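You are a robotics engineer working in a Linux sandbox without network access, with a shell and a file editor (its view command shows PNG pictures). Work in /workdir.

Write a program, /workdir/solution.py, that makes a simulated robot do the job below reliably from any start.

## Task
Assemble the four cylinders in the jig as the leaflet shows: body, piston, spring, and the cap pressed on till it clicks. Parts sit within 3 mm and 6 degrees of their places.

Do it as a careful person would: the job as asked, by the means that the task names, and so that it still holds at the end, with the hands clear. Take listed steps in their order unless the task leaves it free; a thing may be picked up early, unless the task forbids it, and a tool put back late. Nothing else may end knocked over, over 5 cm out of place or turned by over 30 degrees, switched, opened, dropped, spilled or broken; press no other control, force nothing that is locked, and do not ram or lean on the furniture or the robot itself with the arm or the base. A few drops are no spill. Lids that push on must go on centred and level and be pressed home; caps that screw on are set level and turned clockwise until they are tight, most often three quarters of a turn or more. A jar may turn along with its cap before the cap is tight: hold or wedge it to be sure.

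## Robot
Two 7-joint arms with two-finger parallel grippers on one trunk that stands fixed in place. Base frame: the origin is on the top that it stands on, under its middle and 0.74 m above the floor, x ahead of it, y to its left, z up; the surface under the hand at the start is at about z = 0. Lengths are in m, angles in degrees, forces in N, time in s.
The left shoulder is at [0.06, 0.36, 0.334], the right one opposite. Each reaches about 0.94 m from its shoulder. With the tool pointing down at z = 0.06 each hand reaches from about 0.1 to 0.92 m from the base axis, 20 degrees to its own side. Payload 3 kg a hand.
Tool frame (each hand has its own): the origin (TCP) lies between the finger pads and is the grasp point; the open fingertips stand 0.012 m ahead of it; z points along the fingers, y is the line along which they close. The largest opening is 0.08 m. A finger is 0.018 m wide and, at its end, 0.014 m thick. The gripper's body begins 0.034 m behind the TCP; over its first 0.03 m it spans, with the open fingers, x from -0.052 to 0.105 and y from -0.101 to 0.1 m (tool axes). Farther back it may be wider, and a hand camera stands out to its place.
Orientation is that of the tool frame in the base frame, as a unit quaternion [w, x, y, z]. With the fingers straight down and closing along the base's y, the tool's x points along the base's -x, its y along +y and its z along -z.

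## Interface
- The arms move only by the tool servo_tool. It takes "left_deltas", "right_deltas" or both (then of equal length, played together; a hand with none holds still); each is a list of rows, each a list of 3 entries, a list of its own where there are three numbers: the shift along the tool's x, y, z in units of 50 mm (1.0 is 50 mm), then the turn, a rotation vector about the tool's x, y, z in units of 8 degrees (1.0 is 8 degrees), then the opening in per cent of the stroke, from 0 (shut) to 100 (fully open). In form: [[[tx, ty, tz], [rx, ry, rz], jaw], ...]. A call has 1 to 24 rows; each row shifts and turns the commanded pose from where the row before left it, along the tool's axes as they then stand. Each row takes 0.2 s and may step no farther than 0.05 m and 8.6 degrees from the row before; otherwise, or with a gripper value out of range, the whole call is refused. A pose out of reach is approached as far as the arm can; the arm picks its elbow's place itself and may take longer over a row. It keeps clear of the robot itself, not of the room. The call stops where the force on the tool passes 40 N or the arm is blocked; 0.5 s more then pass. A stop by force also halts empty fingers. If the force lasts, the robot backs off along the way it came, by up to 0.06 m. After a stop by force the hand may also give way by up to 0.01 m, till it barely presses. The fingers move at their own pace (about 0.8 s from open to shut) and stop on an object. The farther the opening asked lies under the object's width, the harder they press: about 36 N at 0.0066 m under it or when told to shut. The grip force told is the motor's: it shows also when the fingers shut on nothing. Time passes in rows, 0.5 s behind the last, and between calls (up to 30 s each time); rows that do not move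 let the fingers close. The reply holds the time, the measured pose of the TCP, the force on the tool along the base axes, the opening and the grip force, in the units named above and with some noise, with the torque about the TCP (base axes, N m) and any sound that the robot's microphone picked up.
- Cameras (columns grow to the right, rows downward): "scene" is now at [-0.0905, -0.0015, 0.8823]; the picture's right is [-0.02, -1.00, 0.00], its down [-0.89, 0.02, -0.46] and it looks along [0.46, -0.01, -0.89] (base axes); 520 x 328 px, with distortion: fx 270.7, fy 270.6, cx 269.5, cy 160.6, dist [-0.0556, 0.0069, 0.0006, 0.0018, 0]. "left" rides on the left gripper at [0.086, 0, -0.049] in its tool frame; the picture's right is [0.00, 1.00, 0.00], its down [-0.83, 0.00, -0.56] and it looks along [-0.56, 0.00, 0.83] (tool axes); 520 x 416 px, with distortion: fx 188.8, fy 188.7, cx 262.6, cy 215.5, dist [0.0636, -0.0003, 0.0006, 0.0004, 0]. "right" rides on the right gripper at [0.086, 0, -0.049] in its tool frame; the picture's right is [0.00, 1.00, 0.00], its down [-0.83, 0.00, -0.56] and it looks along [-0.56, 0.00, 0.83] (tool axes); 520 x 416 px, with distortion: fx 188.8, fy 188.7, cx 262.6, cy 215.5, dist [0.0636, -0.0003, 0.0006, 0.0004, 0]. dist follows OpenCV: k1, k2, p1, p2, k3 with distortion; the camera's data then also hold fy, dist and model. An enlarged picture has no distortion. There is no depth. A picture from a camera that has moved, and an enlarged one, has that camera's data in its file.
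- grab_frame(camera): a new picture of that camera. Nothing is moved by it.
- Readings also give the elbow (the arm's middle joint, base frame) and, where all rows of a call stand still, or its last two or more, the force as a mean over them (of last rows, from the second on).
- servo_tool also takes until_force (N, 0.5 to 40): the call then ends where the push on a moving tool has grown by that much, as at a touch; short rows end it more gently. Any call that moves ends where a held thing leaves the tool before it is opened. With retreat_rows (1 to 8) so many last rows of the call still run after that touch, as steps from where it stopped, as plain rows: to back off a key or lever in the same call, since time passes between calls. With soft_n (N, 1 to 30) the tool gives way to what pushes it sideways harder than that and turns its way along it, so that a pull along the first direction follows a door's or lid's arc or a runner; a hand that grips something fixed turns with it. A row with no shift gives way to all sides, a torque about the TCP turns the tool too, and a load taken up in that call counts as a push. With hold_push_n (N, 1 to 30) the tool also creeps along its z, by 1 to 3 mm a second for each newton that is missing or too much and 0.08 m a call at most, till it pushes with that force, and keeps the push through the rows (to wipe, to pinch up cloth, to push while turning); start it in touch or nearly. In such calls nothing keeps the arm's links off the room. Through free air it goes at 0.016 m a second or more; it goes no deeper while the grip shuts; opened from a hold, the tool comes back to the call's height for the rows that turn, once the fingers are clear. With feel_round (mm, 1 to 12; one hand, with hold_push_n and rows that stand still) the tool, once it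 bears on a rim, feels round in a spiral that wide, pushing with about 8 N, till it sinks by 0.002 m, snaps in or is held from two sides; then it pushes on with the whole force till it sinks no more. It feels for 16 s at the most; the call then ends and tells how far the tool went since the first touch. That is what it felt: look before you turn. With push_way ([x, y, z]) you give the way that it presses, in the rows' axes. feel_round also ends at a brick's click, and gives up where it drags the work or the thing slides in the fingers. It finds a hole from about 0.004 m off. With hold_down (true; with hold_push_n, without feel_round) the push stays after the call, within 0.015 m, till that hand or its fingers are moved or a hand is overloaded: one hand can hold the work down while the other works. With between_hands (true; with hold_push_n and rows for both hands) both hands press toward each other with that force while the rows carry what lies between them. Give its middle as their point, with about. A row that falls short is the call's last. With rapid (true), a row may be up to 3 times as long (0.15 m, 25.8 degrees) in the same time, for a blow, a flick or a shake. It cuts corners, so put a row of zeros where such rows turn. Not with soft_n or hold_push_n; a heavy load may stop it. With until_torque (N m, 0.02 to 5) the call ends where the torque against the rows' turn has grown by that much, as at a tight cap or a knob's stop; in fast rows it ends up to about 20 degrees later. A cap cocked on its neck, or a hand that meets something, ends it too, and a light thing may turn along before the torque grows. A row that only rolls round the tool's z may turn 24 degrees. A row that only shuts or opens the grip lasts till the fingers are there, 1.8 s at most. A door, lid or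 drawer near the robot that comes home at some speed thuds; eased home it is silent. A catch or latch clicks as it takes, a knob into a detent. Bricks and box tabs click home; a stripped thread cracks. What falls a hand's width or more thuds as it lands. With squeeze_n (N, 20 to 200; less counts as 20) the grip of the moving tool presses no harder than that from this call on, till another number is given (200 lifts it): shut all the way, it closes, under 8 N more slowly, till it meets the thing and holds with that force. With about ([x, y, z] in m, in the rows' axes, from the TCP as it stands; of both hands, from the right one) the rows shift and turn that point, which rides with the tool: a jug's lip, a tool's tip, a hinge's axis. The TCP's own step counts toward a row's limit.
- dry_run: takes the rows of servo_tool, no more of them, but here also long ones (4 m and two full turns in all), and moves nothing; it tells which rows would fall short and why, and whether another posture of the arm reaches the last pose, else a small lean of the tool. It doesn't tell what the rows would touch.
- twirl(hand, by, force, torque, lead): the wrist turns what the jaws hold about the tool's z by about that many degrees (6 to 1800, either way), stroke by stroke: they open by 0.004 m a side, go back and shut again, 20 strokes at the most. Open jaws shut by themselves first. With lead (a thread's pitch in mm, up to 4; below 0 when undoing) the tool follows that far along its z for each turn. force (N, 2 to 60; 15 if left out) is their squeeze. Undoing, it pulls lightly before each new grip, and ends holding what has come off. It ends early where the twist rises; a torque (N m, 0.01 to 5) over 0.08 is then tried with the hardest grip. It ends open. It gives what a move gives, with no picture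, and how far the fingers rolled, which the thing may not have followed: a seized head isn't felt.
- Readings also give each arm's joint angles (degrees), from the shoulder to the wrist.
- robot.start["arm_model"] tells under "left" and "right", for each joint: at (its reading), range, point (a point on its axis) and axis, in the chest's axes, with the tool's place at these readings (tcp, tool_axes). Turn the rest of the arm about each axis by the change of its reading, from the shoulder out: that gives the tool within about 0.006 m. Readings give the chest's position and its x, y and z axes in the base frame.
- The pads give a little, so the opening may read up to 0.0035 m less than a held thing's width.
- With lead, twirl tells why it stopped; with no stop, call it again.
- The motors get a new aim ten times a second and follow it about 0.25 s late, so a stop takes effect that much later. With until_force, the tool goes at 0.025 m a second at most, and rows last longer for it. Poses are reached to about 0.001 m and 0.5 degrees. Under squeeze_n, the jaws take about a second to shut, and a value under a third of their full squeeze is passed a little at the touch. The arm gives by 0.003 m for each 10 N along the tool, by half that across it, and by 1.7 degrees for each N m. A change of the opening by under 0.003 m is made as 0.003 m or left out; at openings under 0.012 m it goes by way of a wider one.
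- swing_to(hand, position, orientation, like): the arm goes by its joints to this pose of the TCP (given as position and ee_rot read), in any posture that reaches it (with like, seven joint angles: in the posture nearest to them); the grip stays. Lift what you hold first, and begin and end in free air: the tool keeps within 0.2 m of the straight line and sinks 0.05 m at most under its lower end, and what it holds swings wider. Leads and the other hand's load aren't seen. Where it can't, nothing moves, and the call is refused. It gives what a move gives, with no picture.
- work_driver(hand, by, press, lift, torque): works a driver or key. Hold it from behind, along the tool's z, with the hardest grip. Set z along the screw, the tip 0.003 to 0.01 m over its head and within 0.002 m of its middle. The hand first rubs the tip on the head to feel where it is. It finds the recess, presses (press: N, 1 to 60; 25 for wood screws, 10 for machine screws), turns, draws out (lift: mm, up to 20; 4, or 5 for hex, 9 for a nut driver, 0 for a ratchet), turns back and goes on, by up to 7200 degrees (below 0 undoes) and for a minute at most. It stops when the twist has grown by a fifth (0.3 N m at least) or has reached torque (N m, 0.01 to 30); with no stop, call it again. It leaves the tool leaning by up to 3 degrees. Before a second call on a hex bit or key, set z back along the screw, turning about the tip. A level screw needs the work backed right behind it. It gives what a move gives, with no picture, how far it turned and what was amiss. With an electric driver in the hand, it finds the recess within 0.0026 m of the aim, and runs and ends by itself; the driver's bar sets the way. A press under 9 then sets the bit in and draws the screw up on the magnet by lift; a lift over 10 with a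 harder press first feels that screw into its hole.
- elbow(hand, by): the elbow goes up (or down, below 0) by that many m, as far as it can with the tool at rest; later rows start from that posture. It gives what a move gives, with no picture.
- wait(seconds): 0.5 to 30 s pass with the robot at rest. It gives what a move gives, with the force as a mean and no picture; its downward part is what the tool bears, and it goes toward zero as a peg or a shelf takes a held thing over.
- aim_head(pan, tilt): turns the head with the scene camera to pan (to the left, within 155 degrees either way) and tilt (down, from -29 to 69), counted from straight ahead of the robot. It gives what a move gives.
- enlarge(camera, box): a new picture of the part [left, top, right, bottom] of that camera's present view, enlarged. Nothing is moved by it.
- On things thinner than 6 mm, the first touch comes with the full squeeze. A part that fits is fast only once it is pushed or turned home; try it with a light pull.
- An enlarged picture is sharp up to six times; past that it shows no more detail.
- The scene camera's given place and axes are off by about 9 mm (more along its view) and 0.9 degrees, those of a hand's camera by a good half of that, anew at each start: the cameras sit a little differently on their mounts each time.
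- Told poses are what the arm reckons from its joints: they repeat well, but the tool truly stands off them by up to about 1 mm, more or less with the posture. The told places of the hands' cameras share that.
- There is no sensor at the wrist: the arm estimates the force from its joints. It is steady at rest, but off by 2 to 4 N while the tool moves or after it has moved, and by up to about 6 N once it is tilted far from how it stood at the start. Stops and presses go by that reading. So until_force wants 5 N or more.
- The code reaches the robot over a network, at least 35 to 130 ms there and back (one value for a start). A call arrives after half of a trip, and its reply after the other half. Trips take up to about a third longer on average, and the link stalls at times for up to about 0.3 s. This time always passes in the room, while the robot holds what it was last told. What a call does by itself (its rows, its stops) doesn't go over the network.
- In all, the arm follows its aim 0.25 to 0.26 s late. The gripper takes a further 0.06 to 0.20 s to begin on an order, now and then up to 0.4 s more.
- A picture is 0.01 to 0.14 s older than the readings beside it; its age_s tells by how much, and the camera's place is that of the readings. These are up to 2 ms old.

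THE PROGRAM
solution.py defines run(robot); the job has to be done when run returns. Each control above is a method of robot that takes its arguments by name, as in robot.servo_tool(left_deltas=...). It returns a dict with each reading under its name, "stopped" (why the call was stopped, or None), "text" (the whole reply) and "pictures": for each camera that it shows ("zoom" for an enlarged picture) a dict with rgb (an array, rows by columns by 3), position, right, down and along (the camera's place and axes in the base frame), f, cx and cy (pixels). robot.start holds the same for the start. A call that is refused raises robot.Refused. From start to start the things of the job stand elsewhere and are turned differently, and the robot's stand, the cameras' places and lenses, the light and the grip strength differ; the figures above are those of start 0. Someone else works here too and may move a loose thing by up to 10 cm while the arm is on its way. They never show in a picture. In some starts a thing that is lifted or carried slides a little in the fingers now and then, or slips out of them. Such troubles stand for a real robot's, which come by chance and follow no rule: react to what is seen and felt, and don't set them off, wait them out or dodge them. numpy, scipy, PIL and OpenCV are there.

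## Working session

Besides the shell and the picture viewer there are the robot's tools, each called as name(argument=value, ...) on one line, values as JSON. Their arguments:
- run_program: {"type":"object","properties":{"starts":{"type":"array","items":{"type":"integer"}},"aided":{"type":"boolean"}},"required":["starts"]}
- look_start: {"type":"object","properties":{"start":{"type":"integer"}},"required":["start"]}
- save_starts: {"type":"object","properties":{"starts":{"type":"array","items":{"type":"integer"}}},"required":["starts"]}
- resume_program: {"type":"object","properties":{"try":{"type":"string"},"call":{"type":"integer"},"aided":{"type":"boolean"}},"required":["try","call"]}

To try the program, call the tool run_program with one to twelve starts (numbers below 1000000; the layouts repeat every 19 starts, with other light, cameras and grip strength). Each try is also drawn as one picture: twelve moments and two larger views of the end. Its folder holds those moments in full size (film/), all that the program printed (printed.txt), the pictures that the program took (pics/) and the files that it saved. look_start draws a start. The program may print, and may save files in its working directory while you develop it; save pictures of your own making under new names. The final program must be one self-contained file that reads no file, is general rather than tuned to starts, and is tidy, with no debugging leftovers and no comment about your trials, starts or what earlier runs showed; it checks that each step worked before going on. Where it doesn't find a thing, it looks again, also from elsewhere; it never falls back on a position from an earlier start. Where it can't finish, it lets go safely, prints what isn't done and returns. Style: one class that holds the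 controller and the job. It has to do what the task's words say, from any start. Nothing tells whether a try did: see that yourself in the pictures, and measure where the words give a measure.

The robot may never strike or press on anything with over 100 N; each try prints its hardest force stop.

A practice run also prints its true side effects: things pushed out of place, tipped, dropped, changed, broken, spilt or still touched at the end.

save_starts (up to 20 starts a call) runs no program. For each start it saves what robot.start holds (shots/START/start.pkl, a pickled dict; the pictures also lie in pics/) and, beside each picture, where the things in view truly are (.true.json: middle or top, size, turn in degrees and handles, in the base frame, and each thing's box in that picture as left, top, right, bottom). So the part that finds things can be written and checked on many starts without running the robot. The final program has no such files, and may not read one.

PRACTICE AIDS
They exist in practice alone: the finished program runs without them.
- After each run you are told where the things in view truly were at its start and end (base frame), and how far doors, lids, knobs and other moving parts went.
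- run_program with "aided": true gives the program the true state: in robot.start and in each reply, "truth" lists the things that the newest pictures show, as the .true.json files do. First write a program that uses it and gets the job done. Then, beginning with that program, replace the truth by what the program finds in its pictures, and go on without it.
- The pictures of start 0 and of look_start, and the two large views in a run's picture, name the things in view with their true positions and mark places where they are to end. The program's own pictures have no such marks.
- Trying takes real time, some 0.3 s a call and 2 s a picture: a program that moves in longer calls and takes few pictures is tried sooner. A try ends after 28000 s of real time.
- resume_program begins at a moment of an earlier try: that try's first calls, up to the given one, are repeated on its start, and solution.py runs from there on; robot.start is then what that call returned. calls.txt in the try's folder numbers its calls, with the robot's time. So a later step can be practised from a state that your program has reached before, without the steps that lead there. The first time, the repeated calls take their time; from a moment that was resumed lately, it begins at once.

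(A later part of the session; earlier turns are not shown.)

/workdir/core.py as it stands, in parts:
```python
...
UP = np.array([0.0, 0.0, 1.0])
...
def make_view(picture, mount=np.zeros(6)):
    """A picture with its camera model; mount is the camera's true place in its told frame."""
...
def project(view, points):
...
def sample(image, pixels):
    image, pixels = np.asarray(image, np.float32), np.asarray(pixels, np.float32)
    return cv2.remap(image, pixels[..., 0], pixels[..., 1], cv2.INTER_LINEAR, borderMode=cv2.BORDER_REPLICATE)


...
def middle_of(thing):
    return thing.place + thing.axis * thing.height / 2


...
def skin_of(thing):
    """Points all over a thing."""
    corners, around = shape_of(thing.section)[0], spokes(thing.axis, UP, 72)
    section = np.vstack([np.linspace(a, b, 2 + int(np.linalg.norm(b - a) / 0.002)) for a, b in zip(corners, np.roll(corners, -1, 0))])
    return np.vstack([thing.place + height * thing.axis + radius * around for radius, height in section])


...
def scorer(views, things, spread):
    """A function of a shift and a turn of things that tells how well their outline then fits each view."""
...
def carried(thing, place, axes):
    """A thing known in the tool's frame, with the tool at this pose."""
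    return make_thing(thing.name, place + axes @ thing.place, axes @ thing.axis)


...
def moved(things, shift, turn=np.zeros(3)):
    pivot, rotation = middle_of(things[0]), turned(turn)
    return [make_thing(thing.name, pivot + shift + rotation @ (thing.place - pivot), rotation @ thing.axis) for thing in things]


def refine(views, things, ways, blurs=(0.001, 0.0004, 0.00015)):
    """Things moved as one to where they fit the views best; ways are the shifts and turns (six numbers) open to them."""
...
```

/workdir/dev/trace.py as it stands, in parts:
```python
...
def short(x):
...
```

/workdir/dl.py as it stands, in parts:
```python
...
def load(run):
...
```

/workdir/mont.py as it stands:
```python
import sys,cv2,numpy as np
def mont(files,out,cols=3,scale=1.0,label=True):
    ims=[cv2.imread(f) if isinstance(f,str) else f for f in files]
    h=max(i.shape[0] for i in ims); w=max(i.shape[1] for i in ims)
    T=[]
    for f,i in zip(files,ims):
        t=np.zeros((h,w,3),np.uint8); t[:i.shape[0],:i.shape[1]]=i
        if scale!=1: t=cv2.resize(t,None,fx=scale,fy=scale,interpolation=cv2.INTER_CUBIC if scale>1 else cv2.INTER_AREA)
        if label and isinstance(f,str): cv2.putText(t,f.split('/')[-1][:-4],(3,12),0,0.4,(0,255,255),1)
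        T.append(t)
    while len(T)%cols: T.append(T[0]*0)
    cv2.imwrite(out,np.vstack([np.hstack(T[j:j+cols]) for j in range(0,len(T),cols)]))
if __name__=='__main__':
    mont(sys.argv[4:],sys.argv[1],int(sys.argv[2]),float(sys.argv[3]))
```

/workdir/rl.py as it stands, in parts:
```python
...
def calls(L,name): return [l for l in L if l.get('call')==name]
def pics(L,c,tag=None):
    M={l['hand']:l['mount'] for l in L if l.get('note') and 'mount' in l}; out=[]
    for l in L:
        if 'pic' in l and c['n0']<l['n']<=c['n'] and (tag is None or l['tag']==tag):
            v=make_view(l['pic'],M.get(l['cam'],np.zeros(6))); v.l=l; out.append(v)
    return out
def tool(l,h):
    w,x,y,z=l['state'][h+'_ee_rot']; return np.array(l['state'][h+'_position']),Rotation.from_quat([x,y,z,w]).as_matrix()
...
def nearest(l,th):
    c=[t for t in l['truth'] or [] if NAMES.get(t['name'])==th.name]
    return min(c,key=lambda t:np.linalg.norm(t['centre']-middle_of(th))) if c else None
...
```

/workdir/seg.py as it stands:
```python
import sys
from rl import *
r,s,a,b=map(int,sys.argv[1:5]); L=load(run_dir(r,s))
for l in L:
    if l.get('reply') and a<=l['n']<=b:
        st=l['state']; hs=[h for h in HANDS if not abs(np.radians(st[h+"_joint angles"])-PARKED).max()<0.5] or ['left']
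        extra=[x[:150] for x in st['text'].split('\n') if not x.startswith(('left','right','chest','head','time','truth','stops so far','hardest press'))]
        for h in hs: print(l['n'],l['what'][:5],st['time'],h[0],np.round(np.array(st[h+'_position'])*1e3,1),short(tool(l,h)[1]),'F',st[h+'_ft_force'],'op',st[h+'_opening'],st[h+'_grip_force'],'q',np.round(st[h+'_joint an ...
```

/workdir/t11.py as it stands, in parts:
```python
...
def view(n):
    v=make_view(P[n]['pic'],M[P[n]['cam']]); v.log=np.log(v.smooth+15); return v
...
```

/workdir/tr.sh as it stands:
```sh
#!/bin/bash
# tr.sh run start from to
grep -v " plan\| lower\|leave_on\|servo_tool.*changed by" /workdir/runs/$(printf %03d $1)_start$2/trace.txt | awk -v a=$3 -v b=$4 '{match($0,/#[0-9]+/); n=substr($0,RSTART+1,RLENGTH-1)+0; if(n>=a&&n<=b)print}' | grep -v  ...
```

```bash
cd /workdir; python3 seg.py 24 2 384 392 | cut -c1-260; python3 seg.py 24 2 443 451 | cut -c1-260; ./tr.sh 24 8 325 400
```

```text
384 servo 601.6 r [513.5  92.6 108.9] R(yaw -2 tilt 8) F [-0.2, -0.6, 0.4] op 0.0274 0.1 q [ 45  35  -1 101   8  50  40]
385 servo 603.1 r [424.8  96.4  56.8] R(yaw 0 tilt -20) F [2.6, -1.2, -0.7] op 0.0274 0.1 q [ 77  34 -24 126 -17  12  74]
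386 servo 604.7 r [424.9  96.1  36.8] R(yaw 0 tilt -20) F [0.9, 0.7, 1.7] op 0.0274 0.0 q [ 76  36 -23 125 -17  11  74]
387 servo 608.2 r [430.5  96.9  24. ] R(yaw 0 tilt -20) F [1.7, -0.1, 4.0] op 0.0274 0.6 q [ 76  39 -23 123 -16  10  75] stopped in row 15 (right hand): the force on the tool changed by as much as was asked; the commanded pose now lies on the row's line, as fa
388 servo 609.0 r [430.1  96.1  24.2] R(yaw 0 tilt -20) F [1.9, -0.1, 2.1] op 0.0274 0.1 q [ 76  39 -24 124 -16  10  75]
389 servo 611.0 r [429.7  96.1  24.3] R(yaw 0 tilt -20) F [1.4, -0.2, 0.5] op 0.0 0.0 q [ 76  39 -24 124 -17   9  75]
390 servo 612.5 r [429.7  96.1  24.2] R(yaw 0 tilt -20) F [1.2, -0.2, 0.6] op 0.012 0.0 q [ 76  39 -24 124 -17   9  75]
391 servo 614.1 r [421.   95.8  62.1] R(yaw 0 tilt -20) F [0.8, 0.5, -0.1] op 0.012 0.1 q [ 78  33 -25 127 -17  13  74]
392 servo 616.2 r [421.1  95.9  62. ] R(yaw 0 tilt -20) F [0.7, 0.6, 0.0] op 0.0799 0.1 q [ 78  33 -25 127 -17  13  74]
443 servo 704.7 r [427.5 114.3 106.8] R(yaw -154 tilt 8) F [0.2, 1.8, 0.7] op 0.0273 0.1 q [  50   26    3  122  -11   25 -145]
444 servo 706.1 r [509.  156.6  52.2] R(yaw -152 tilt -20) F [-1.3, 3.2, 1.1] op 0.0273 0.1 q [  42   57    8   69    0   73 -160]
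445 servo 707.5 r [509.3 157.1  33.2] R(yaw -152 tilt -20) F [-0.6, -0.8, 1.7] op 0.0273 0.0 q [  42   59    8   69   -1   71 -160]
446 servo 711.1 r [505.7 155.9  21.5] R(yaw -152 tilt -20) F [-0.8, -0.4, 2.3] op 0.0273 0.1 q [  42   60    8   70    0   70 -161] stopped in row 15 (right hand): the force on the tool changed by as much as was asked; the commanded pose now lies on the row's 
447 servo 711.8 r [505.5 155.7  22.5] R(yaw -152 tilt -20) F [-1.2, -0.2, 1.6] op 0.0273 0.1 q [  42   60    8   69   -1   70 -160]
448 servo 713.8 r [506.5 155.7  24.5] R(yaw -152 tilt -20) F [0.9, 0.1, 4.8] op 0.0 1.9 q [  42   60    8   69   -1   71 -160]
449 servo 715.6 r [506.4 155.7  24.5] R(yaw -152 tilt -20) F [-0.6, 0.8, 0.2] op 0.012 0.0 q [  42   60    8   69   -1   71 -160]
450 servo 717.1 r [513.3 159.3  60.5] R(yaw -152 tilt -20) F [0.5, 0.7, 1.4] op 0.012 0.0 q [  41   58    9   68   -1   74 -160]
451 servo 719.1 r [512.9 159.5  60.1] R(yaw -152 tilt -20) F [0.6, 0.9, 1.3] op 0.0799 0.0 q [  41   58    9   68   -1   74 -160]
  #335-357 t=537 search_near[left, spring, [297.7, -2.9, 21.6]] -> None <spring [377.2, -59.6, 7.0] ax[-0.99, 0.14, 0.0]>
    #358-360 t=543 measure[left, [<spring [377.2, -59.6, 7.0] ax[-0.99, 0.14, 0.0]>], 0.0180, -7.9989] -> [<spring [375.5, -59.3, 7.0] ax[-0.98, 0.21, 0.0]>] | off truth [-1.3, 3.1, 0.0] tilt 90
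    #360-366 t=556 grip[<spring [375.5, -59.3, 7.0] ax[-0.98, 0.21, 0.0]>, left, [371.6, -58.5, 16.4], R(yaw -12 tilt 42)] -> None held <spring [1.2, 0.0, 14.5] ax[-0.74, -0.01, -0.67]> holds True
  #366-371 t=565 put_down[left] -> None
#357-371 t=565 add_part[2] -> None stacks [3, 3, 2, 2] clicked []
    #374-376 t=576 measure[right, [<spring [486.2, -103.7, 0.0] UP>], 0.0180, -0.0000] -> [<spring [481.8, -99.1, 0.0] UP>] | off truth [0.8, 0.9, 0.0] tilt 180
    #376-382 t=588 grip[<spring [481.8, -99.1, 0.0] UP>, right, [481.8, -99.1, 13.5], R(yaw 15 tilt 0)] -> None held <spring [0.3, 0.0, 14.2] ax[0.0, -0.0, -1.0]> holds True
    #382-384 t=590 measure[right, [<silver body [297.7, -2.9, 14.0] UP>, <black piston [297.7, -2.9, 17.0] UP>], 0.0060, 44.9996] -> [<silver body [299.0, -3.4, 14.0] UP>, <black piston [299.0, -3.4, 17.0] UP>] | off truth [1.0, -
  #382-389 t=597 insert[right, 2] -> True
#371-392 t=600 add_part[2] -> None stacks [3, 3, 3, 2] clicked []
  #392-473 t=672 search_all[] -> None <cap [472.3, -372.2, 5.1] UP> <cap [338.9, -346.6, 4.9] UP> <cap [405.6, -359.4, 4.4] UP> <cap [271.8, -333.5, 3.5] UP>
#392-473 t=672 add_part[3] -> None stacks [3, 3, 3, 2] clicked []
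```

```bash
cd /workdir; ./tr.sh 24 8 400 780 220
```

```text
          #427-429 t=635 withdraw[left] -> None
  #473-555 t=741 search_all[] -> None <cap [472.3, -372.2, 5.1] UP> <cap [338.9, -346.6, 4.9] UP> <cap [405.6, -359.4, 4.4] UP> <cap [271.8, -333.5, 3.5] UP>
#473-555 t=741 add_part[3] -> None stacks [3, 3, 3, 2] clicked []
  #555-631 t=807 search_all[] -> None <cap [472.3, -372.2, 5.1] UP> <cap [338.9, -346.6, 4.9] UP> <cap [405.6, -359.4, 4.4] UP> <cap [271.8, -333.5, 3.5] UP>
#555-631 t=807 add_part[3] -> None stacks [3, 3, 3, 2] clicked []
#631-631 t=807 add_part[3] -> None stacks [3, 3, 3, 2] clicked []
#631-631 t=807 add_part[3] -> None stacks [3, 3, 3, 2] clicked []
#631-631 t=807 add_part[3] -> None stacks [3, 3, 3, 2] clicked []
#631-631 t=807 add_part[3] -> None stacks [3, 3, 3, 2] clicked []
#631-631 t=807 add_part[3] -> None stacks [3, 3, 3, 2] clicked []
    #632-636 t=825 measure[left, [<cap [271.8, -333.5, 3.5] UP>], 0.0180, -60.0000] -> [<cap [271.6, -334.3, 3.5] UP>] | off truth [0.6, 0.7, -0.5] tilt 0
    #636-642 t=838 grip[<cap [271.6, -334.3, 3.5] UP>, left, [271.6, -334.3, 21.9], R(yaw -60 tilt 15)] -> None held <cap [-4.6, 0.0, 17.7] ax[0.25, -0.0, -0.97]> holds True
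    #642-644 t=843 measure[left, [<black body [298.5, 132.4, 14.0] UP>, <silver piston [298.5, 132.4, 17.0] UP>], 0.0060, -60.0400] -> [<black body [298.0, 132.5, 14.0] UP>, <silver piston [298.0, 132.5, 17.0] UP>] | off
  #642-649 t=851 insert[left, 0] -> True
#631-652 t=854 add_part[0] -> None stacks [4, 3, 3, 2] clicked []
  #655-658 t=872 measure[right, [<cap [298.0, 132.5, 37.0] UP>], 0.0060, 120.0000] -> [<cap [298.6, 133.0, 37.0] UP>] | off truth [1.6, 1.0, 0.0] tilt 0
#652-668 t=883 press[0] -> None stacks [4, 3, 3, 2] clicked [0]
  #672 swing_to REFUSED it found no way there; nothing moved
  #674 swing_to REFUSED it found no way there; nothing moved
  #676 swing_to REFUSED it found no way there; nothing moved
  #678 swing_to REFUSED it found no way there; nothing moved
        #670-678 t=896 travel[left, [267.9, -313.5, 110.5], R(yaw 155 tilt 8)] -> False
  #680 swing_to REFUSED it found no way there; nothing moved
  #682 swing_to REFUSED it found no way there; nothing moved
  #684 swing_to REFUSED it found no way there; nothing moved
  #686 swing_to REFUSED it found no way there; nothing moved
        #678-686 t=900 travel[left, [267.9, -313.5, 160.5], R(yaw 155 tilt 8)] -> False
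    #670-690 t=906 measure[left, [<cap [338.9, -346.6, 4.9] UP>], 0.0180, -105.0000] -> [<cap [338.3, -347.9, 4.9] UP>] | off truth [0.3, 0.1, 0.9] tilt 0
    #690-696 t=918 grip[<cap [338.3, -347.9, 4.9] UP>, left, [338.3, -347.9, 21.4], R(yaw -120 tilt 0)] -> None held <cap [0.0, 0.0, 17.1] ax[-0.01, -0.0, -1.0]> holds True
    #696-698 t=923 measure[left, [<red body [299.7, 64.0, 14.0] UP>, <black piston [299.7, 64.0, 17.0] UP>], 0.0060, 165.0010] -> [<red body [298.3, 63.3, 14.0] UP>, <black piston [298.3, 63.3, 17.0] UP>] | off truth [0.
  #696-703 t=934 insert[left, 1] -> True
#668-706 t=937 add_part[1] -> None stacks [4, 4, 3, 2] clicked [0]
  #707-709 t=944 measure[left, [<cap [298.3, 63.3, 37.0] UP>], 0.0060, 150.0000] -> [<cap [299.0, 64.1, 37.0] UP>] | off truth [0.0, -0.9, 0.0] tilt 0
#706-721 t=959 press[1] -> None stacks [4, 4, 3, 2] clicked [0, 1]
    #721-725 t=966 measure[left, [<cap [405.6, -359.4, 4.4] UP>], 0.0180, -120.0000] -> [<cap [404.7, -360.8, 4.4] UP>] | off truth [-0.3, 0.2, 0.4] tilt 0
    #725-731 t=978 grip[<cap [404.7, -360.8, 4.4] UP>, left, [404.7, -360.8, 22.3], R(yaw -135 tilt -10)] -> None held <cap [3.0, -0.0, 18.4] ax[-0.18, 0.0, -0.98]> holds True
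    #731-733 t=983 measure[left, [<silver body [299.0, -3.4, 14.0] UP>, <black piston [299.0, -3.4, 17.0] UP>], 0.0060, 149.9778] -> [<silver body [297.7, -4.8, 14.0] UP>, <black piston [297.7, -4.8, 17.0] UP>] | off tru
  #731-770 t=1020 insert[left, 2] -> False
  #770-775 t=1028 put_down[left] -> None
#721-775 t=1028 add_part[2] -> None stacks [4, 4, 3, 2] clicked [0, 1]
    #775-779 t=1038 measure[left, [<cap [179.1, 0.2, 0.0] UP>], 0.0180, 105.0000] -> [<cap [179.9, 1.4, 0.0] UP>] | off truth [-0.1, 0.4, 0.0] tilt 0
    #779-785 t=1049 grip[<cap [179.9, 1.4, 0.0] UP>, left, [179.9, 1.4, 16.5], R(yaw -15 tilt 0)] -> None held <cap [0.5, 0.0, 16.6] ax[-0.0, -0.0, -1.0]> holds True
#775-829 t=1094 add_part[2] -> None stacks [4, 4, 3, 2] clicked [0, 1]
```

```bash
cd /workdir; grep -E "^ *#(3[0-3][0-9])" runs/024_start8/trace.txt | cut -c1-330; python3 seg.py 24 8 320 336 | cut -c1-220; cat t47.py; cat t50.py
```

```text
    #301-303 t=456 cpu0.0 lower -> 0.0008 F=[-0.1, 1.0, 0.5]
  #303-306 t=459 cpu0.1 leave_on[right, 1] -> None
    #306-306 t=459 cpu0.8 plan_grasp -> [left, [505.9, 285.5, 16.4], R(yaw 115 tilt 42), q[-3, 27, 5, 140, 101, 35, 20]]
    #309-312 t=476 cpu0.3 measure[left, [<spring [485.3, 268.1, 0.0] ax[0.0, 0.0, 1.0]>], 0.0180, 115.0000, q[-3, 27, 5, 140, 101, 35, 20]] -> [<spring [484.5, 267.2, 0.0] ax[0.0, 0.0, 1.0]>] | off truth [-1.5, -0.8, -4.0] tilt 0
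    #312-312 t=476 cpu0.5 plan_grasp -> [left, [505.1, 284.5, 16.4], R(yaw 115 tilt 42), q[-1, 27, 4, 140, 102, 36, 20]]
  #316 servo_tool t=489.0 left p=[0.505, 0.2863, 0.0194] F=[2.1, -0.2, 4.0] op=0.0792/0.1 q=[  7.  26.  -5. 140. 102.  39.  21.] stop=stopped in row 15 (left hand): the force on the tool changed by as muc []
      #314-316 t=489 cpu0.0 lower -> 0.0030 F=[2.1, -0.2, 4.0]
    #312-319 t=495 cpu0.0 grip[<spring [484.5, 267.2, 0.0] ax[0.0, 0.0, 1.0]>, left, [505.1, 284.5, 16.4], R(yaw 115 tilt 42), q[-1, 27, 4, 140, 102, 36, 20]] -> None held <spring [-7.4, -0.0, 20.8] ax[0.67, 0.0, -0.74]> holds True
  #306-319 t=495 cpu1.8 pick[<spring [485.3, 268.1, 0.0] ax[0.0, 0.0, 1.0]>, 2] -> left held <spring [-7.4, -0.0, 20.8] ax[0.67, 0.0, -0.74]> holds True
    #319-322 t=501 cpu0.2 measure[left, [<silver body [298.5, -4.0, 14.0] ax[0.0, 0.0, 1.0]>, <black piston [298.5, -4.0, 17.0] ax[0.0, 0.0, 1.0]>], 0.0060, 30.0605, q[45, 22, -1, 137, 56, 52, 26]] -> [<silver body [297.7, -2.9, 14.0] ax[0.0, 0.0, 1.0]>, <black piston [297.7, -2.9, 17.0] ax[0.0, 0.0, 1.0]>] | off truth [-0.3, 0.
    #323-324 t=503 cpu0.1 line_up -> [297.7, -2.9, 14.0] held <spring [-7.4, -0.0, 20.8] ax[0.67, 0.0, -0.74]> holds True | off truth [-12.1, -7.2, 1.4] tilt 94 was <spring [-7.4, -0.0, 20.8] ax[0.67, 0.0, -0.74]> shift [0.0, 0.0, 0.0]
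    #325-327 t=509 cpu0.0 lower -> 0.0005 F=[0.3, -2.0, 1.0]
  #319-327 t=509 cpu0.5 insert[left, 2] -> True
  #327-335 t=522 cpu0.3 leave_on[left, 2] -> None
  #335-357 t=537 cpu3.9 search_near[left, spring, [297.7, -2.9, 21.6]] -> None <spring [377.2, -59.6, 7.0] ax[-0.99, 0.14, 0.0]>
#306-357 t=537 cpu6.6 add_part[2] -> None stacks [3, 3, 2, 2] clicked []
320 servo 500.3 l [364.5  34.7 148.6] R(yaw 30 tilt 8) F [-0.4, 0.0, 0.1] op 0.0119 25.8 q [ 31   3  14 146  12  33  65]
321 servo 501.3 l [364.5  35.9 124.9] R(yaw 30 tilt 8) F [0.8, -0.6, 0.0] op 0.0119 26.2 q [ 31   6  14 147  12  29  64]
323 servo 503.1 l [305.2   0.   96.9] R(yaw 30 tilt 42) F [2.5, -2.7, -0.5] op 0.0119 26.3 q [ 22  17  22 139  47  49  34]
325 servo 504.0 l [305.9   1.8  96.6] R(yaw 30 tilt 42) F [0.8, -3.5, -0.4] op 0.0119 25.9 q [ 22  18  21 139  46  50  35]
326 servo 505.1 l [303.9   0.8  82.1] R(yaw 30 tilt 42) F [2.4, -2.4, -0.5] op 0.0119 25.9 q [ 22  20  22 139  48  48  33]
327 servo 509.3 l [306.6   2.5  60.9] R(yaw 30 tilt 42) F [0.3, -2.0, 1.0] op 0.0119 26.1 q [ 22  23  21 138  48  45  32]
328 servo 510.7 l [306.5   2.5  60.8] R(yaw 30 tilt 42) F [0.2, -2.2, 0.4] op 0.0238 0.0 q [ 22  23  21 138  48  45  32]
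329 servo 512.0 l [306.4   2.6 100.5] R(yaw 30 tilt 42) F [2.6, -2.8, -1.2] op 0.0238 0.1 q [ 22  17  22 140  47  50  35]
331 servo 514.3 l [305.9   2.8 100.4] R(yaw 90 tilt 42) F [1.1, 0.0, 1.1] op 0.0238 0.1 q [ 24  10  29 149 121  23  24]
333 servo 519.9 l [270.5 -60.3 162.2] R(yaw -1 tilt 41) F [2.1, -2.7, 0.7] op 0.0238 0.0 q [ 25  16  27 129  34  63  24]
334 servo 521.9 l [306.8   2.7 100.3] R(yaw -30 tilt 42) F [3.0, -4.4, -0.6] op 0.0238 0.2 q [ 28  28  22 120   5  74  19]
336 servo 522.7 l [306.6   2.8 100.5] R(yaw -30 tilt 42) F [3.0, -4.3, -0.7] op 0.0238 0.0 q [ 28  28  22 120   5  74  19]
from rl import *
from mont import mont
ims=[]
for d in sys.argv[1:]:
    L=load('runs/'+d)
    for c in calls(L,'leave_on'):
        h,seat=c['args']
        if c['held'][h].name=='spring':
            for v in pics(L,c,'leave_on'):
                th=make_thing('spring',np.append(c['seats'][seat].place[:2],SPRING_AT_REST)); cc=coil_contrast(v,th)
                u=project(v,middle_of(th)).astype(int); r=int(0.028*v.focal[0]/np.linalg.norm(v.place-th.place))
                im=cv2.getRectSubPix(bgr(v),(2*r,2*r),(float(u[0]),float(u[1]))); im=cv2.resize(im,(200,200),interpolation=cv2.INTER_CUBIC)
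                e=v.place-th.place; cv2.putText(im,f"{d[-2:]} #{v.l['n']} {cc:.2f} el{np.degrees(np.arctan2(e[2],np.hypot(*e[:2]))):.0f}",(3,14),0,0.45,(0,255,255),1); ims.append(im)
mont(ims,'v/a.png',6)
from rl import *
import collections
O=collections.defaultdict(list)
for d in sum([glob.glob(f'runs/{int(r):03d}_*') for r in sys.argv[1:]],[]):
    L=load(d); W=[c for c in calls(L,'add_part')][-1]['stacks']
    for c in calls(L,'leave_on')+calls(L,'insert'):
        h,seat=c['args'][:2]; name=c['held'][h].name; step=0 if 'body' in name else 1 if 'piston' in name else 2 if name=='spring' else 3
        have=step+(c['call']=='leave_on')
        colour=('black','red','silver','black')[seat]; names=[colour+' body','silver piston' if colour=='black' else 'black piston','spring','cap']
        xy=c['seats'][seat].place[:2]; T=[make_thing(n,np.append(xy,z)) for n,z in zip(names,(0.014,0.017,SPRING_AT_REST,0.037))]
        for v in pics(L,c,'leave_on' if c['call']=='leave_on' else 'measure'):
            e=v.place-T[0].place; el=int(np.degrees(np.arctan2(e[2],np.hypot(*e[:2]))))
            for k in (have-1,have):
                if 0<=k<4: O[k,k<have,c['call']].append((round(float(presence(v,T[k],T[:min(k,2)])),2),el,d[-8:],v.l['n']))
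for k in sorted(O): print(k,len(O[k]),sorted(O[k],reverse=not k[1])[:4])
```

```bash
cd /workdir; cat t52.py; cat mont.py; grep -h "line_up.*spring" runs/02[0-4]_start*/trace.txt | sed -E 's/.*held (<spring[^>]*>).*off truth (\[[^]]*\]) tilt ([0-9]+) was (<[^>]*>).*shift (.*)/\2 tilt \3 shift \5/' | awk '{print}' | column -c 200 | head -70; du -sh runs; df -h . | tail -1
```

```text
from rl import *
from mont import mont
L=load('runs/'+sys.argv[1]); ims=[]; lo,hi=int(sys.argv[2]),int(sys.argv[3])
for c in calls(L,'line_up'):
    if lo<=c['n']<=hi:
        h,seat=c['args']
        for v in pics(L,c):
            th=carried(c['held'][h],*tool(v.l,h)); below=c['stacks'][seat][:2] or [c['seats'][seat]]
            im=draw(v,[th]+below); cv2.putText(im,str(c['n']),(3,14),0,0.5,(0,255,255),1); ims.append(im)
mont(ims[:2]+ims[-1:],'v/a.png',3,0.85)
import sys,cv2,numpy as np
def mont(files,out,cols=3,scale=1.0,label=True):
    ims=[cv2.imread(f) if isinstance(f,str) else f for f in files]
    h=max(i.shape[0] for i in ims); w=max(i.shape[1] for i in ims)
    T=[]
    for f,i in zip(files,ims):
        t=np.zeros((h,w,3),np.uint8); t[:i.shape[0],:i.shape[1]]=i
        if scale!=1: t=cv2.resize(t,None,fx=scale,fy=scale,interpolation=cv2.INTER_CUBIC if scale>1 else cv2.INTER_AREA)
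        if label and isinstance(f,str): cv2.putText(t,f.split('/')[-1][:-4],(3,12),0,0.4,(0,255,255),1)
        T.append(t)
    while len(T)%cols: T.append(T[0]*0)
    cv2.imwrite(out,np.vstack([np.hstack(T[j:j+cols]) for j in range(0,len(T),cols)]))
if __name__=='__main__':
    mont(sys.argv[4:],sys.argv[1],int(sys.argv[2]),float(sys.argv[3]))
4.3G	runs
/dev/vda        252G  6.6G   75G   9% /bash: column: command not found
```

```bash
cd /workdir; cat > t63.py <<'E'
from rl import *
from mont import mont
ims=[];out=[]
for d in sorted(sum([glob.glob(f'runs/{int(r):03d}_start*') for r in sys.argv[1:]],[])):
    if not os.path.exists(d+'/log.pkl'): continue
    L=load(d)
    for c in calls(L,'line_up'):
        h,seat=c['args']
        if c['held'][h].name!='spring': continue
        for v in pics(L,c):
            P,A=tool(v.l,h); th=carried(c['held'][h],P,A); t=nearest(v.l,th)
            best=refine([v],[th],np.array([[*A[:,1],0,0,0]])); sc=scorer([v],best,0.0004)()[0]
            off=(t['centre']-middle_of(th))@A*1e3 if t else np.zeros(3)
            out.append(dict(d=d,n=c['n'],pic=v.l['pic'],mount=[l['mount'] for l in L if l.get('note') and l.get('hand')==h][0],P=P,A=A,th=th,t=t,sc=sc,off=off,op=v.l['state'][h+'_opening']))
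pickle.dump(out,open('held_springs.pkl','wb'))
for o in sorted(out,key=lambda o:o['sc'])[:25]: print(o['d'],o['n'],round(o['sc'],2),np.round(o['off'],1),o['t'] and o['t']['tilt'],short(o['A']),o['op'])
print(len(out),np.percentile([o['sc'] for o in out],[10,50,90]))
print('worst offs'); 
for o in sorted(out,key=lambda o:-np.linalg.norm(o['off']))[:12]: print(o['d'],o['n'],round(o['sc'],2),np.round(o['off'],1),o['t'] and o['t']['tilt'],short(o['A']),o['op'])
E
python3 t63.py 20 21 22 23 24
```

```text
runs/023_start4 306 0.09 [-1.2  0.1  2.3] 0 R(yaw -150 tilt -20) 0.0125
runs/023_start3 296 0.15 [ 0.  -0.   0.3] 0 R(yaw 150 tilt -20) 0.0125
runs/024_start8 324 0.15 [-11.4   0.2  -8.3] 94 R(yaw 30 tilt 42) 0.0119
runs/020_start2 855 0.17 [0.6 0.1 0.3] 0 R(yaw -150 tilt -20) 0.0132
runs/024_start8 281 0.19 [ 1.3  0.3 -0.4] 0 R(yaw 30 tilt -10) 0.0129
runs/022_start15 349 0.2 [ 0.5 -0.   0.7] 1 R(yaw 120 tilt 0) 0.0127
runs/022_start15 331 0.2 [ 0.6 -0.  -0. ] 0 R(yaw 60 tilt -20) 0.0133
runs/024_start14 285 0.21 [ 1.5 -0.1  0.8] 1 R(yaw -15 tilt 0) 0.0122
runs/023_start0 347 0.23 [ 0.8  0.2 -0. ] 0 R(yaw -150 tilt -10) 0.0128
runs/021_start2 354 0.23 [-0.3 -0.2  0.4] 0 R(yaw 0 tilt -10) 0.0132
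runs/024_start13 285 0.24 [ 1.1  0.6 -0.3] 0 R(yaw 15 tilt -10) 0.0125
runs/020_start0 323 0.25 [ 1.7  0.3 -0. ] 0 R(yaw -150 tilt -10) 0.0128
runs/023_start4 286 0.26 [ 1.  -0.   0.3] 1 R(yaw 45 tilt -0) 0.0125
runs/024_start14 351 0.26 [-0.3 -0.4 -0.4] 1 R(yaw -135 tilt -10) 0.013
runs/021_start1 300 0.29 [0.2 0.1 0.4] 1 R(yaw 60 tilt -10) 0.0125
runs/021_start8 279 0.29 [1.  0.4 0.4] 0 R(yaw 45 tilt -10) 0.0129
runs/022_start9 315 0.29 [ 0.8  0.5 -0.2] 0 R(yaw 60 tilt -20) 0.0131
runs/024_start17 327 0.3 [0.  0.4 0.7] 1 R(yaw -165 tilt -20) 0.0131
runs/023_start0 306 0.3 [-0.1  0.  -0.2] 0 R(yaw 105 tilt 15) 0.0125
runs/024_start8 386 0.3 [ 0.8 -0.1  0.1] 180 R(yaw 45 tilt -0) 0.0125
runs/020_start0 372 0.3 [ 0.1  0.  -0.1] 180 R(yaw -150 tilt 0) 0.0125
runs/023_start6 462 0.31 [ 0.6 -0.3  0.1] 0 R(yaw -30 tilt 0) 0.0125
runs/023_start7 307 0.31 [ 0.1 -0.1 -0. ] 0 R(yaw -0 tilt -0) 0.0125
runs/021_start8 298 0.32 [2.1 0.6 1.2] 1 R(yaw 30 tilt -0) 0.0132
runs/022_start18 329 0.32 [-0.3 -0.1 -0.3] 0 R(yaw 15 tilt 0) 0.0132
99 [0.2365 0.3869 0.4895]
worst offs
runs/024_start8 324 0.15 [-11.4   0.2  -8.3] 94 R(yaw 30 tilt 42) 0.0119
runs/022_start11 340 0.45 [  2.1  -0.5 -10.7] 1 R(yaw 30 tilt -0) 0.0133
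runs/023_start4 346 0.38 [ 0.5 -0.8 -9.9] 0 R(yaw -165 tilt 0) 0.0127
runs/021_start8 320 0.59 [ 1.1  0.6 -3.9] 0 R(yaw 45 tilt 42) 0.0132
runs/023_start4 306 0.09 [-1.2  0.1  2.3] 0 R(yaw -150 tilt -20) 0.0125
runs/021_start8 298 0.32 [2.1 0.6 1.2] 1 R(yaw 30 tilt -0) 0.0132
runs/024_start16 287 0.51 [2.  1.  0.3] 1 R(yaw 0 tilt 0) 0.013
runs/024_start14 325 0.35 [-0.   0.7  1.8] 0 R(yaw 30 tilt 0) 0.0122
runs/021_start1 341 0.41 [ 1.8 -0.4  0.3] 1 R(yaw -60 tilt -0) 0.0125
runs/024_start16 323 0.43 [1.5 1.  0.5] 0 R(yaw -15 tilt 0) 0.0134
runs/020_start0 280 0.49 [ 1.7 -0.3  0.8] 0 R(yaw 105 tilt 15) 0.0131
runs/020_start0 323 0.25 [ 1.7  0.3 -0. ] 0 R(yaw -150 tilt -10) 0.0128
```

```bash
cd /workdir; cat > t64.py <<'E'
from rl import *
from mont import mont
O=pickle.load(open('held_springs.pkl','rb'))
O=sorted(O,key=lambda o:-np.linalg.norm(o['off']))[:4]+sorted(O,key=lambda o:o['sc'])[:2]+O[::5][:14]
ims=[]
for o in O:
    v=make_view(o['pic'],o['mount']); th=o['th']; u=project(v,middle_of(th)); r=int(0.02*v.focal[0]/np.linalg.norm(v.place-middle_of(th)))
    im=bgr(v); cv2.circle(im,tuple(np.int32(u)),2,(0,0,255),-1)
    im=cv2.resize(cv2.getRectSubPix(im,(2*r,2*r),tuple(map(float,u))),(240,240),interpolation=cv2.INTER_CUBIC)
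    cv2.putText(im,f"{o['d'][5:]} {o['sc']:.2f} {short(o['A'])[-8:]}",(3,14),0,0.45,(0,255,255),1); ims.append(im)
mont(ims,'v/a.png',5)
E
python3 t64.py
```

```text
(no output)
```

View /workdir/v/a.png

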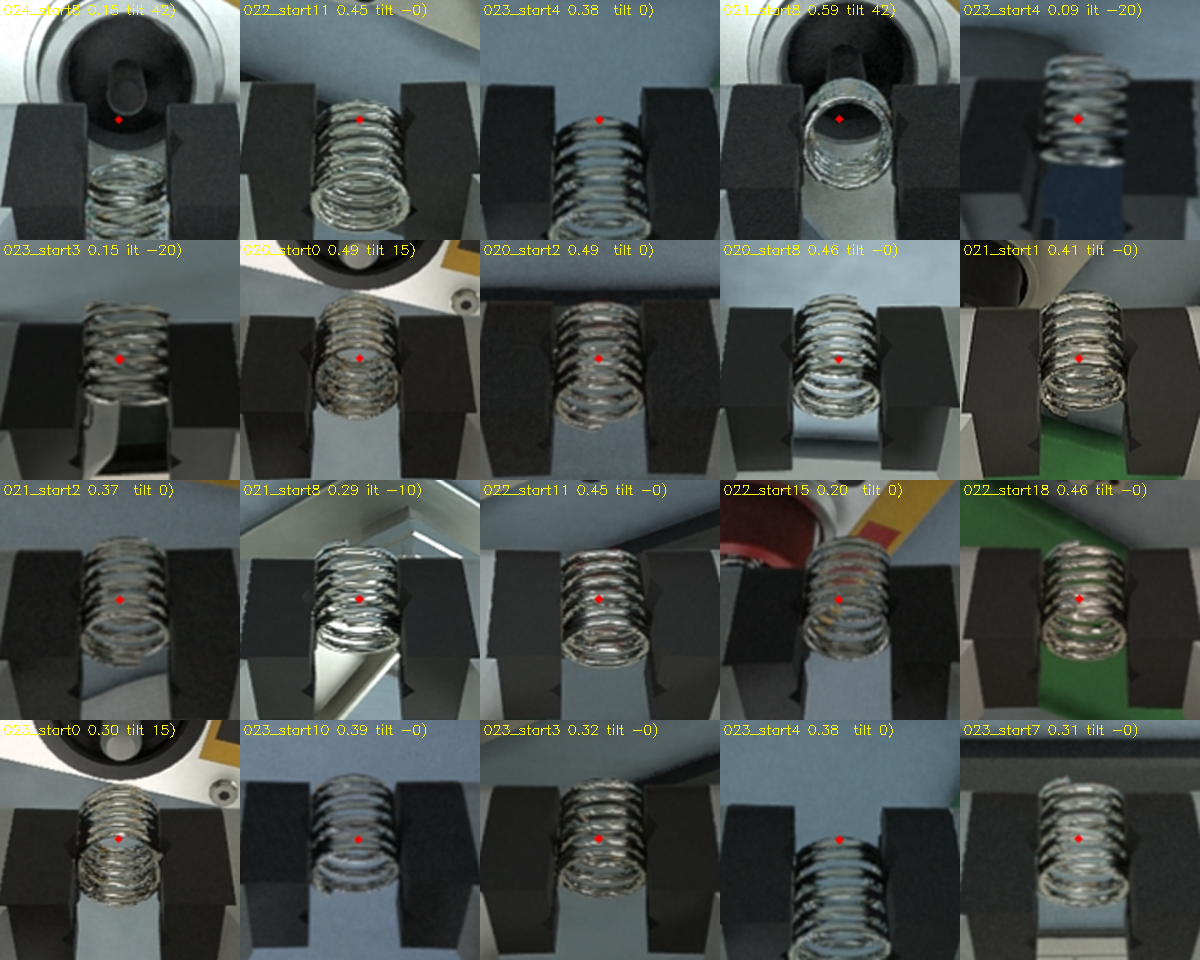

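```bash
cd /workdir; cat > t65.py <<'E'
from rl import *
O=pickle.load(open('held_springs.pkl','rb'))
def glitter(view,thing,q=50):
    scale=view.focal[0]/np.linalg.norm(middle_of(thing)-view.place)
    grey=np.log(np.float32(view.rgb.min(2))+15)
    fine,coarse=(cv2.GaussianBlur(grey,(0,0),b*scale) for b in (0.00025,0.0007))
    e=cv2.GaussianBlur(abs(fine-coarse),(0,0),0.0006*scale)
    return np.percentile(sample(e,project(view,skin_of(thing))[None]),q)
for q in (25,35,50):
  R=[]
  for o in O:
    v=make_view(o['pic'],o['mount']); th=o['th']; ahead=np.cross(o['A'][:,1],UP)
    R.append([glitter(v,moved([th],ahead*s)[0],q) for s in (0,0.012,-0.012)]+[np.linalg.norm(o['off'])])
  R=np.array(R); good=R[:,3]<5
  print(q,'good',np.round(np.sort(R[good,0])[[0,1,2,3,10,48]],3),'bad',np.round(R[~good][:,[0,3]],3).tolist())
  for k in (1,2): print('  shifted',np.round(np.percentile(R[good,k],[50,75,90,97,100]),3))
E
python3 t65.py
```

```text
25 good [0.05  0.054 0.054 0.055 0.064 0.082] bad [[0.06, 10.916], [0.007, 9.938], [0.045, 14.141]]
  shifted [0.041 0.056 0.068 0.08  0.096]
  shifted [0.018 0.034 0.049 0.064 0.074]
35 good [0.061 0.061 0.065 0.065 0.077 0.098] bad [[0.101, 10.916], [0.032, 9.938], [0.054, 14.141]]
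  shifted [0.069 0.079 0.09  0.1   0.126]
  shifted [0.042 0.055 0.07  0.087 0.099]
50 good [0.073 0.077 0.079 0.079 0.095 0.125] bad [[0.134, 10.916], [0.073, 9.938], [0.068, 14.141]]
  shifted [0.098 0.11  0.127 0.136 0.164]
  shifted [0.076 0.092 0.106 0.115 0.128]
```

```bash
cd /workdir; python3 - <<'E'
import re,glob,collections
n=collections.Counter()
for f in sorted(glob.glob('runs/02[0-4]_start*/trace.txt')):
    T=open(f).read().split('\n')
    for i,l in enumerate(T):
        m=re.search(r'#(\d+)-\d+ .* grip\[<([a-z ]+) (\[.*?\]) ax(\[.*?\])>, (\w+), (\[.*?\]), R\((.*?)\).*holds (\w+)',l)
        if m:
            lying=abs(eval(m[4])[2])<0.5
            prev=T[i-1]; s=re.search(r'lower -> (\S+) F=(.*)',prev); st='stop=' in T[i-2] and 'force' in T[i-2]
            n[m[2],lying,m[8],st]+=1
            if st or m[8]=='False' or lying: print(f[5:-10],m[1],m[2],'LY' if lying else '',m[6],m[7],s and s[1],s and s[2],'STOP'*st,m[8])
for k in sorted(n): print(k,n[k])
E
```

```text
020_start0 332 spring LY [387.0, 69.8, 13.5] yaw -177 tilt 0 0.0000 [0.2, -0.9, -0.3]  True
020_start2 383 black piston  [648.2, 41.3, 38.1] yaw 60 tilt -10 None None  False
020_start5 308 spring LY [372.6, -320.4, 15.9] yaw -90 tilt -20 0.0002 [-0.3, -1.1, 1.6]  True
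020_start5 333 spring LY [401.5, -165.2, 15.9] yaw 180 tilt -20 0.0002 [-3.3, -0.8, 2.4]  True
020_start5 369 spring LY [579.3, -361.2, 15.9] yaw 30 tilt -20 0.0078 [-2.4, 0.0, 3.9] STOP False
020_start5 406 spring LY [573.9, -364.3, 16.4] yaw -168 tilt 30 None None  True
020_start5 457 cap  [316.1, -389.5, 24.2] yaw -15 tilt -10 None None  False
020_start8 363 spring LY [368.3, -63.0, 15.9] yaw 171 tilt -20 -0.0005 [1.0, -1.5, -0.8]  True
020_start8 401 spring LY [171.4, -7.2, 15.9] yaw 96 tilt -20 0.0007 [0.5, -1.4, -0.4]  True
020_start8 516 spring LY [261.4, -98.7, 23.9] yaw 60 tilt -20 0.0045 [0.0, -0.4, -0.6] STOP False
020_start8 555 spring LY [326.9, -106.3, 19.9] yaw 102 tilt -20 0.0069 [2.7, -1.9, 0.4] STOP False
021_start1 313 spring LY [136.2, -217.0, 16.4] yaw 105 tilt 42 -0.0003 [-1.3, -0.9, -0.3]  True
021_start1 352 spring LY [395.2, -348.2, 15.9] yaw 80 tilt -20 -0.0003 [-1.1, -1.8, -1.8]  True
021_start1 426 cap  [320.1, -278.2, 22.3] yaw -135 tilt 15 -0.0003 [-0.6, 0.9, 0.2]  False
021_start2 301 spring  [145.6, -22.8, 15.9] yaw 165 tilt -20 -0.0001 [-0.2, 0.4, 0.6]  False
021_start2 407 spring LY [431.7, 96.2, 19.9] yaw 0 tilt -20 0.0043 [1.3, 0.0, 2.6] STOP True
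021_start5 212 black piston  [284.6, -261.1, 41.9] yaw -75 tilt 0 0.0003 [-0.9, -0.7, 0.4]  False
021_start5 330 spring LY [375.8, -315.5, 16.4] yaw 84 tilt 42 0.0036 [-4.0, 1.0, 3.6] STOP True
021_start5 370 spring LY [573.6, -363.5, 16.4] yaw -169 tilt 42 0.0006 [-1.4, -1.1, 1.4]  True
021_start8 308 spring  [484.0, 268.8, 16.4] yaw 105 tilt 42 0.0029 [2.4, -1.1, 4.1] STOP True
021_start8 358 spring LY [374.9, -60.2, 16.4] yaw -10 tilt 42 0.0005 [2.9, -3.1, 0.0]  True
021_start8 712 cap  [404.4, -361.0, 21.3] yaw -135 tilt -10 0.0078 [1.6, -0.8, 2.2] STOP False
022_start15 358 spring LY [456.3, 50.1, 16.4] yaw 172 tilt 42 0.0086 [1.1, 0.9, 2.9] STOP False
022_start15 377 spring LY [453.5, 49.8, 15.9] yaw -6 tilt -20 0.0088 [2.4, -0.5, 2.5] STOP False
022_start15 397 spring LY [453.7, 47.6, 15.9] yaw -4 tilt -20 0.0086 [-0.6, 2.1, 2.2] STOP False
022_start15 417 spring LY [457.6, 45.9, 16.4] yaw 176 tilt 42 0.0011 [1.0, 2.1, 0.3] STOP True
022_start18 152 silver body  [290.4, 280.5, 32.1] yaw 15 tilt 0 0.0004 [-1.4, 1.1, 1.0]  False
022_start18 360 spring LY [369.2, 262.7, 19.9] yaw -76 tilt -20 0.0003 [0.7, -1.0, -0.5]  True
022_start9 395 cap  [279.7, -294.7, 22.6] yaw -60 tilt -20 None None  False
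023_start0 257 silver piston  [395.8, -223.9, 42.1] yaw 0 tilt 0 -0.0005 [-0.5, 1.2, 1.8]  False
023_start0 360 spring LY [383.8, 70.9, 14.9] yaw -22 tilt -10 0.0001 [0.0, -0.7, -1.2]  True
023_start10 347 spring LY [483.2, -63.2, 16.4] yaw 129 tilt 42 0.0041 [1.1, 1.4, 1.7] STOP True
023_start3 308 spring  [143.8, -102.8, 15.4] yaw -45 tilt 15 0.0008 [0.3, -1.8, 1.9]  False
023_start6 309 spring  [513.9, 184.0, 20.4] yaw -150 tilt 30 0.0121 [0.5, -0.9, -1.1] STOP False
023_start6 331 spring  [515.1, 183.5, 20.4] yaw -150 tilt 30 0.0125 [2.2, 0.0, -0.4] STOP False
023_start6 347 spring  [515.5, 184.0, 19.9] yaw 30 tilt -20 0.0173 [1.0, 0.4, 2.3] STOP False
023_start6 366 spring  [513.7, 184.6, 19.9] yaw 30 tilt -20 0.0174 [0.0, -2.6, 0.8] STOP False
023_start6 382 spring  [513.4, 184.3, 20.4] yaw -150 tilt 30 0.0122 [0.5, -0.5, 0.8] STOP False
023_start6 404 spring  [515.3, 183.3, 20.4] yaw -150 tilt 30 0.0125 [1.8, -0.7, 2.4] STOP False
023_start6 420 spring  [514.9, 184.1, 19.9] yaw 30 tilt -20 0.0187 [1.3, -0.3, 0.8] STOP False
023_start6 438 spring  [513.6, 184.6, 19.9] yaw 30 tilt -20 0.0169 [0.2, -1.8, 0.3] STOP False
024_start13 333 spring LY [403.1, -48.9, 16.4] yaw 4 tilt 42 0.0011 [-1.2, -0.1, -1.0]  True
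024_start17 336 spring  [238.1, 198.7, 15.4] yaw -120 tilt 15 -0.0000 [0.3, 0.2, 3.2]  False
024_start2 136 red body  [403.3, 115.9, 31.3] yaw -75 tilt 0 0.0095 [0.6, -1.0, 1.2] STOP False
024_start2 383 spring LY [430.9, 96.4, 19.9] yaw 0 tilt -20 0.0041 [1.7, -0.1, 4.0] STOP False
024_start2 400 spring LY [453.4, 95.7, 20.4] yaw 96 tilt 30 0.0047 [1.0, 0.5, 1.5] STOP True
024_start2 414 spring LY [533.6, 141.6, 15.9] yaw 120 tilt -20 0.0000 [-1.5, 0.2, -0.5]  True
024_start2 442 spring LY [503.7, 154.1, 15.9] yaw -152 tilt -20 0.0056 [-0.8, -0.4, 2.3] STOP False
024_start2 461 spring LY [489.8, 150.7, 15.9] yaw 26 tilt -20 0.0008 [1.4, 0.7, -0.1]  True
024_start2 494 spring LY [510.9, 154.7, 15.9] yaw 118 tilt -20 -0.0005 [-0.5, -0.5, -0.3]  True
024_start6 286 spring  [368.0, 30.5, 13.5] yaw 150 tilt 0 0.0090 [0.1, -0.1, 1.5] STOP False
024_start6 323 spring  [508.7, 179.7, 16.4] yaw -140 tilt 42 None None  False
024_start6 342 spring  [514.0, 184.4, 20.4] yaw -150 tilt 30 0.0120 [-0.7, -0.7, -1.1] STOP False
024_start8 312 spring  [505.1, 284.5, 16.4] yaw 115 tilt 42 0.0030 [2.1, -0.2, 4.0] STOP True
024_start8 360 spring LY [371.6, -58.5, 16.4] yaw -12 tilt 42 0.0006 [2.5, -2.9, -0.4]  True
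('black body', False, 'True', False) 52
('black piston', False, 'False', False) 2
('black piston', False, 'True', False) 53
('cap', False, 'False', False) 3
('cap', False, 'False', True) 1
('cap', False, 'True', False) 115
('red body', False, 'False', True) 1
('red body', False, 'True', False) 26
('silver body', False, 'False', False) 1
('silver body', False, 'True', False) 26
('silver piston', False, 'False', False) 1
('silver piston', False, 'True', False) 53
('spring', False, 'False', False) 4
('spring', False, 'False', True) 10
('spring', False, 'True', False) 98
('spring', False, 'True', True) 2
('spring', True, 'False', True) 8
('spring', True, 'True', False) 17
('spring', True, 'True', True) 5
```

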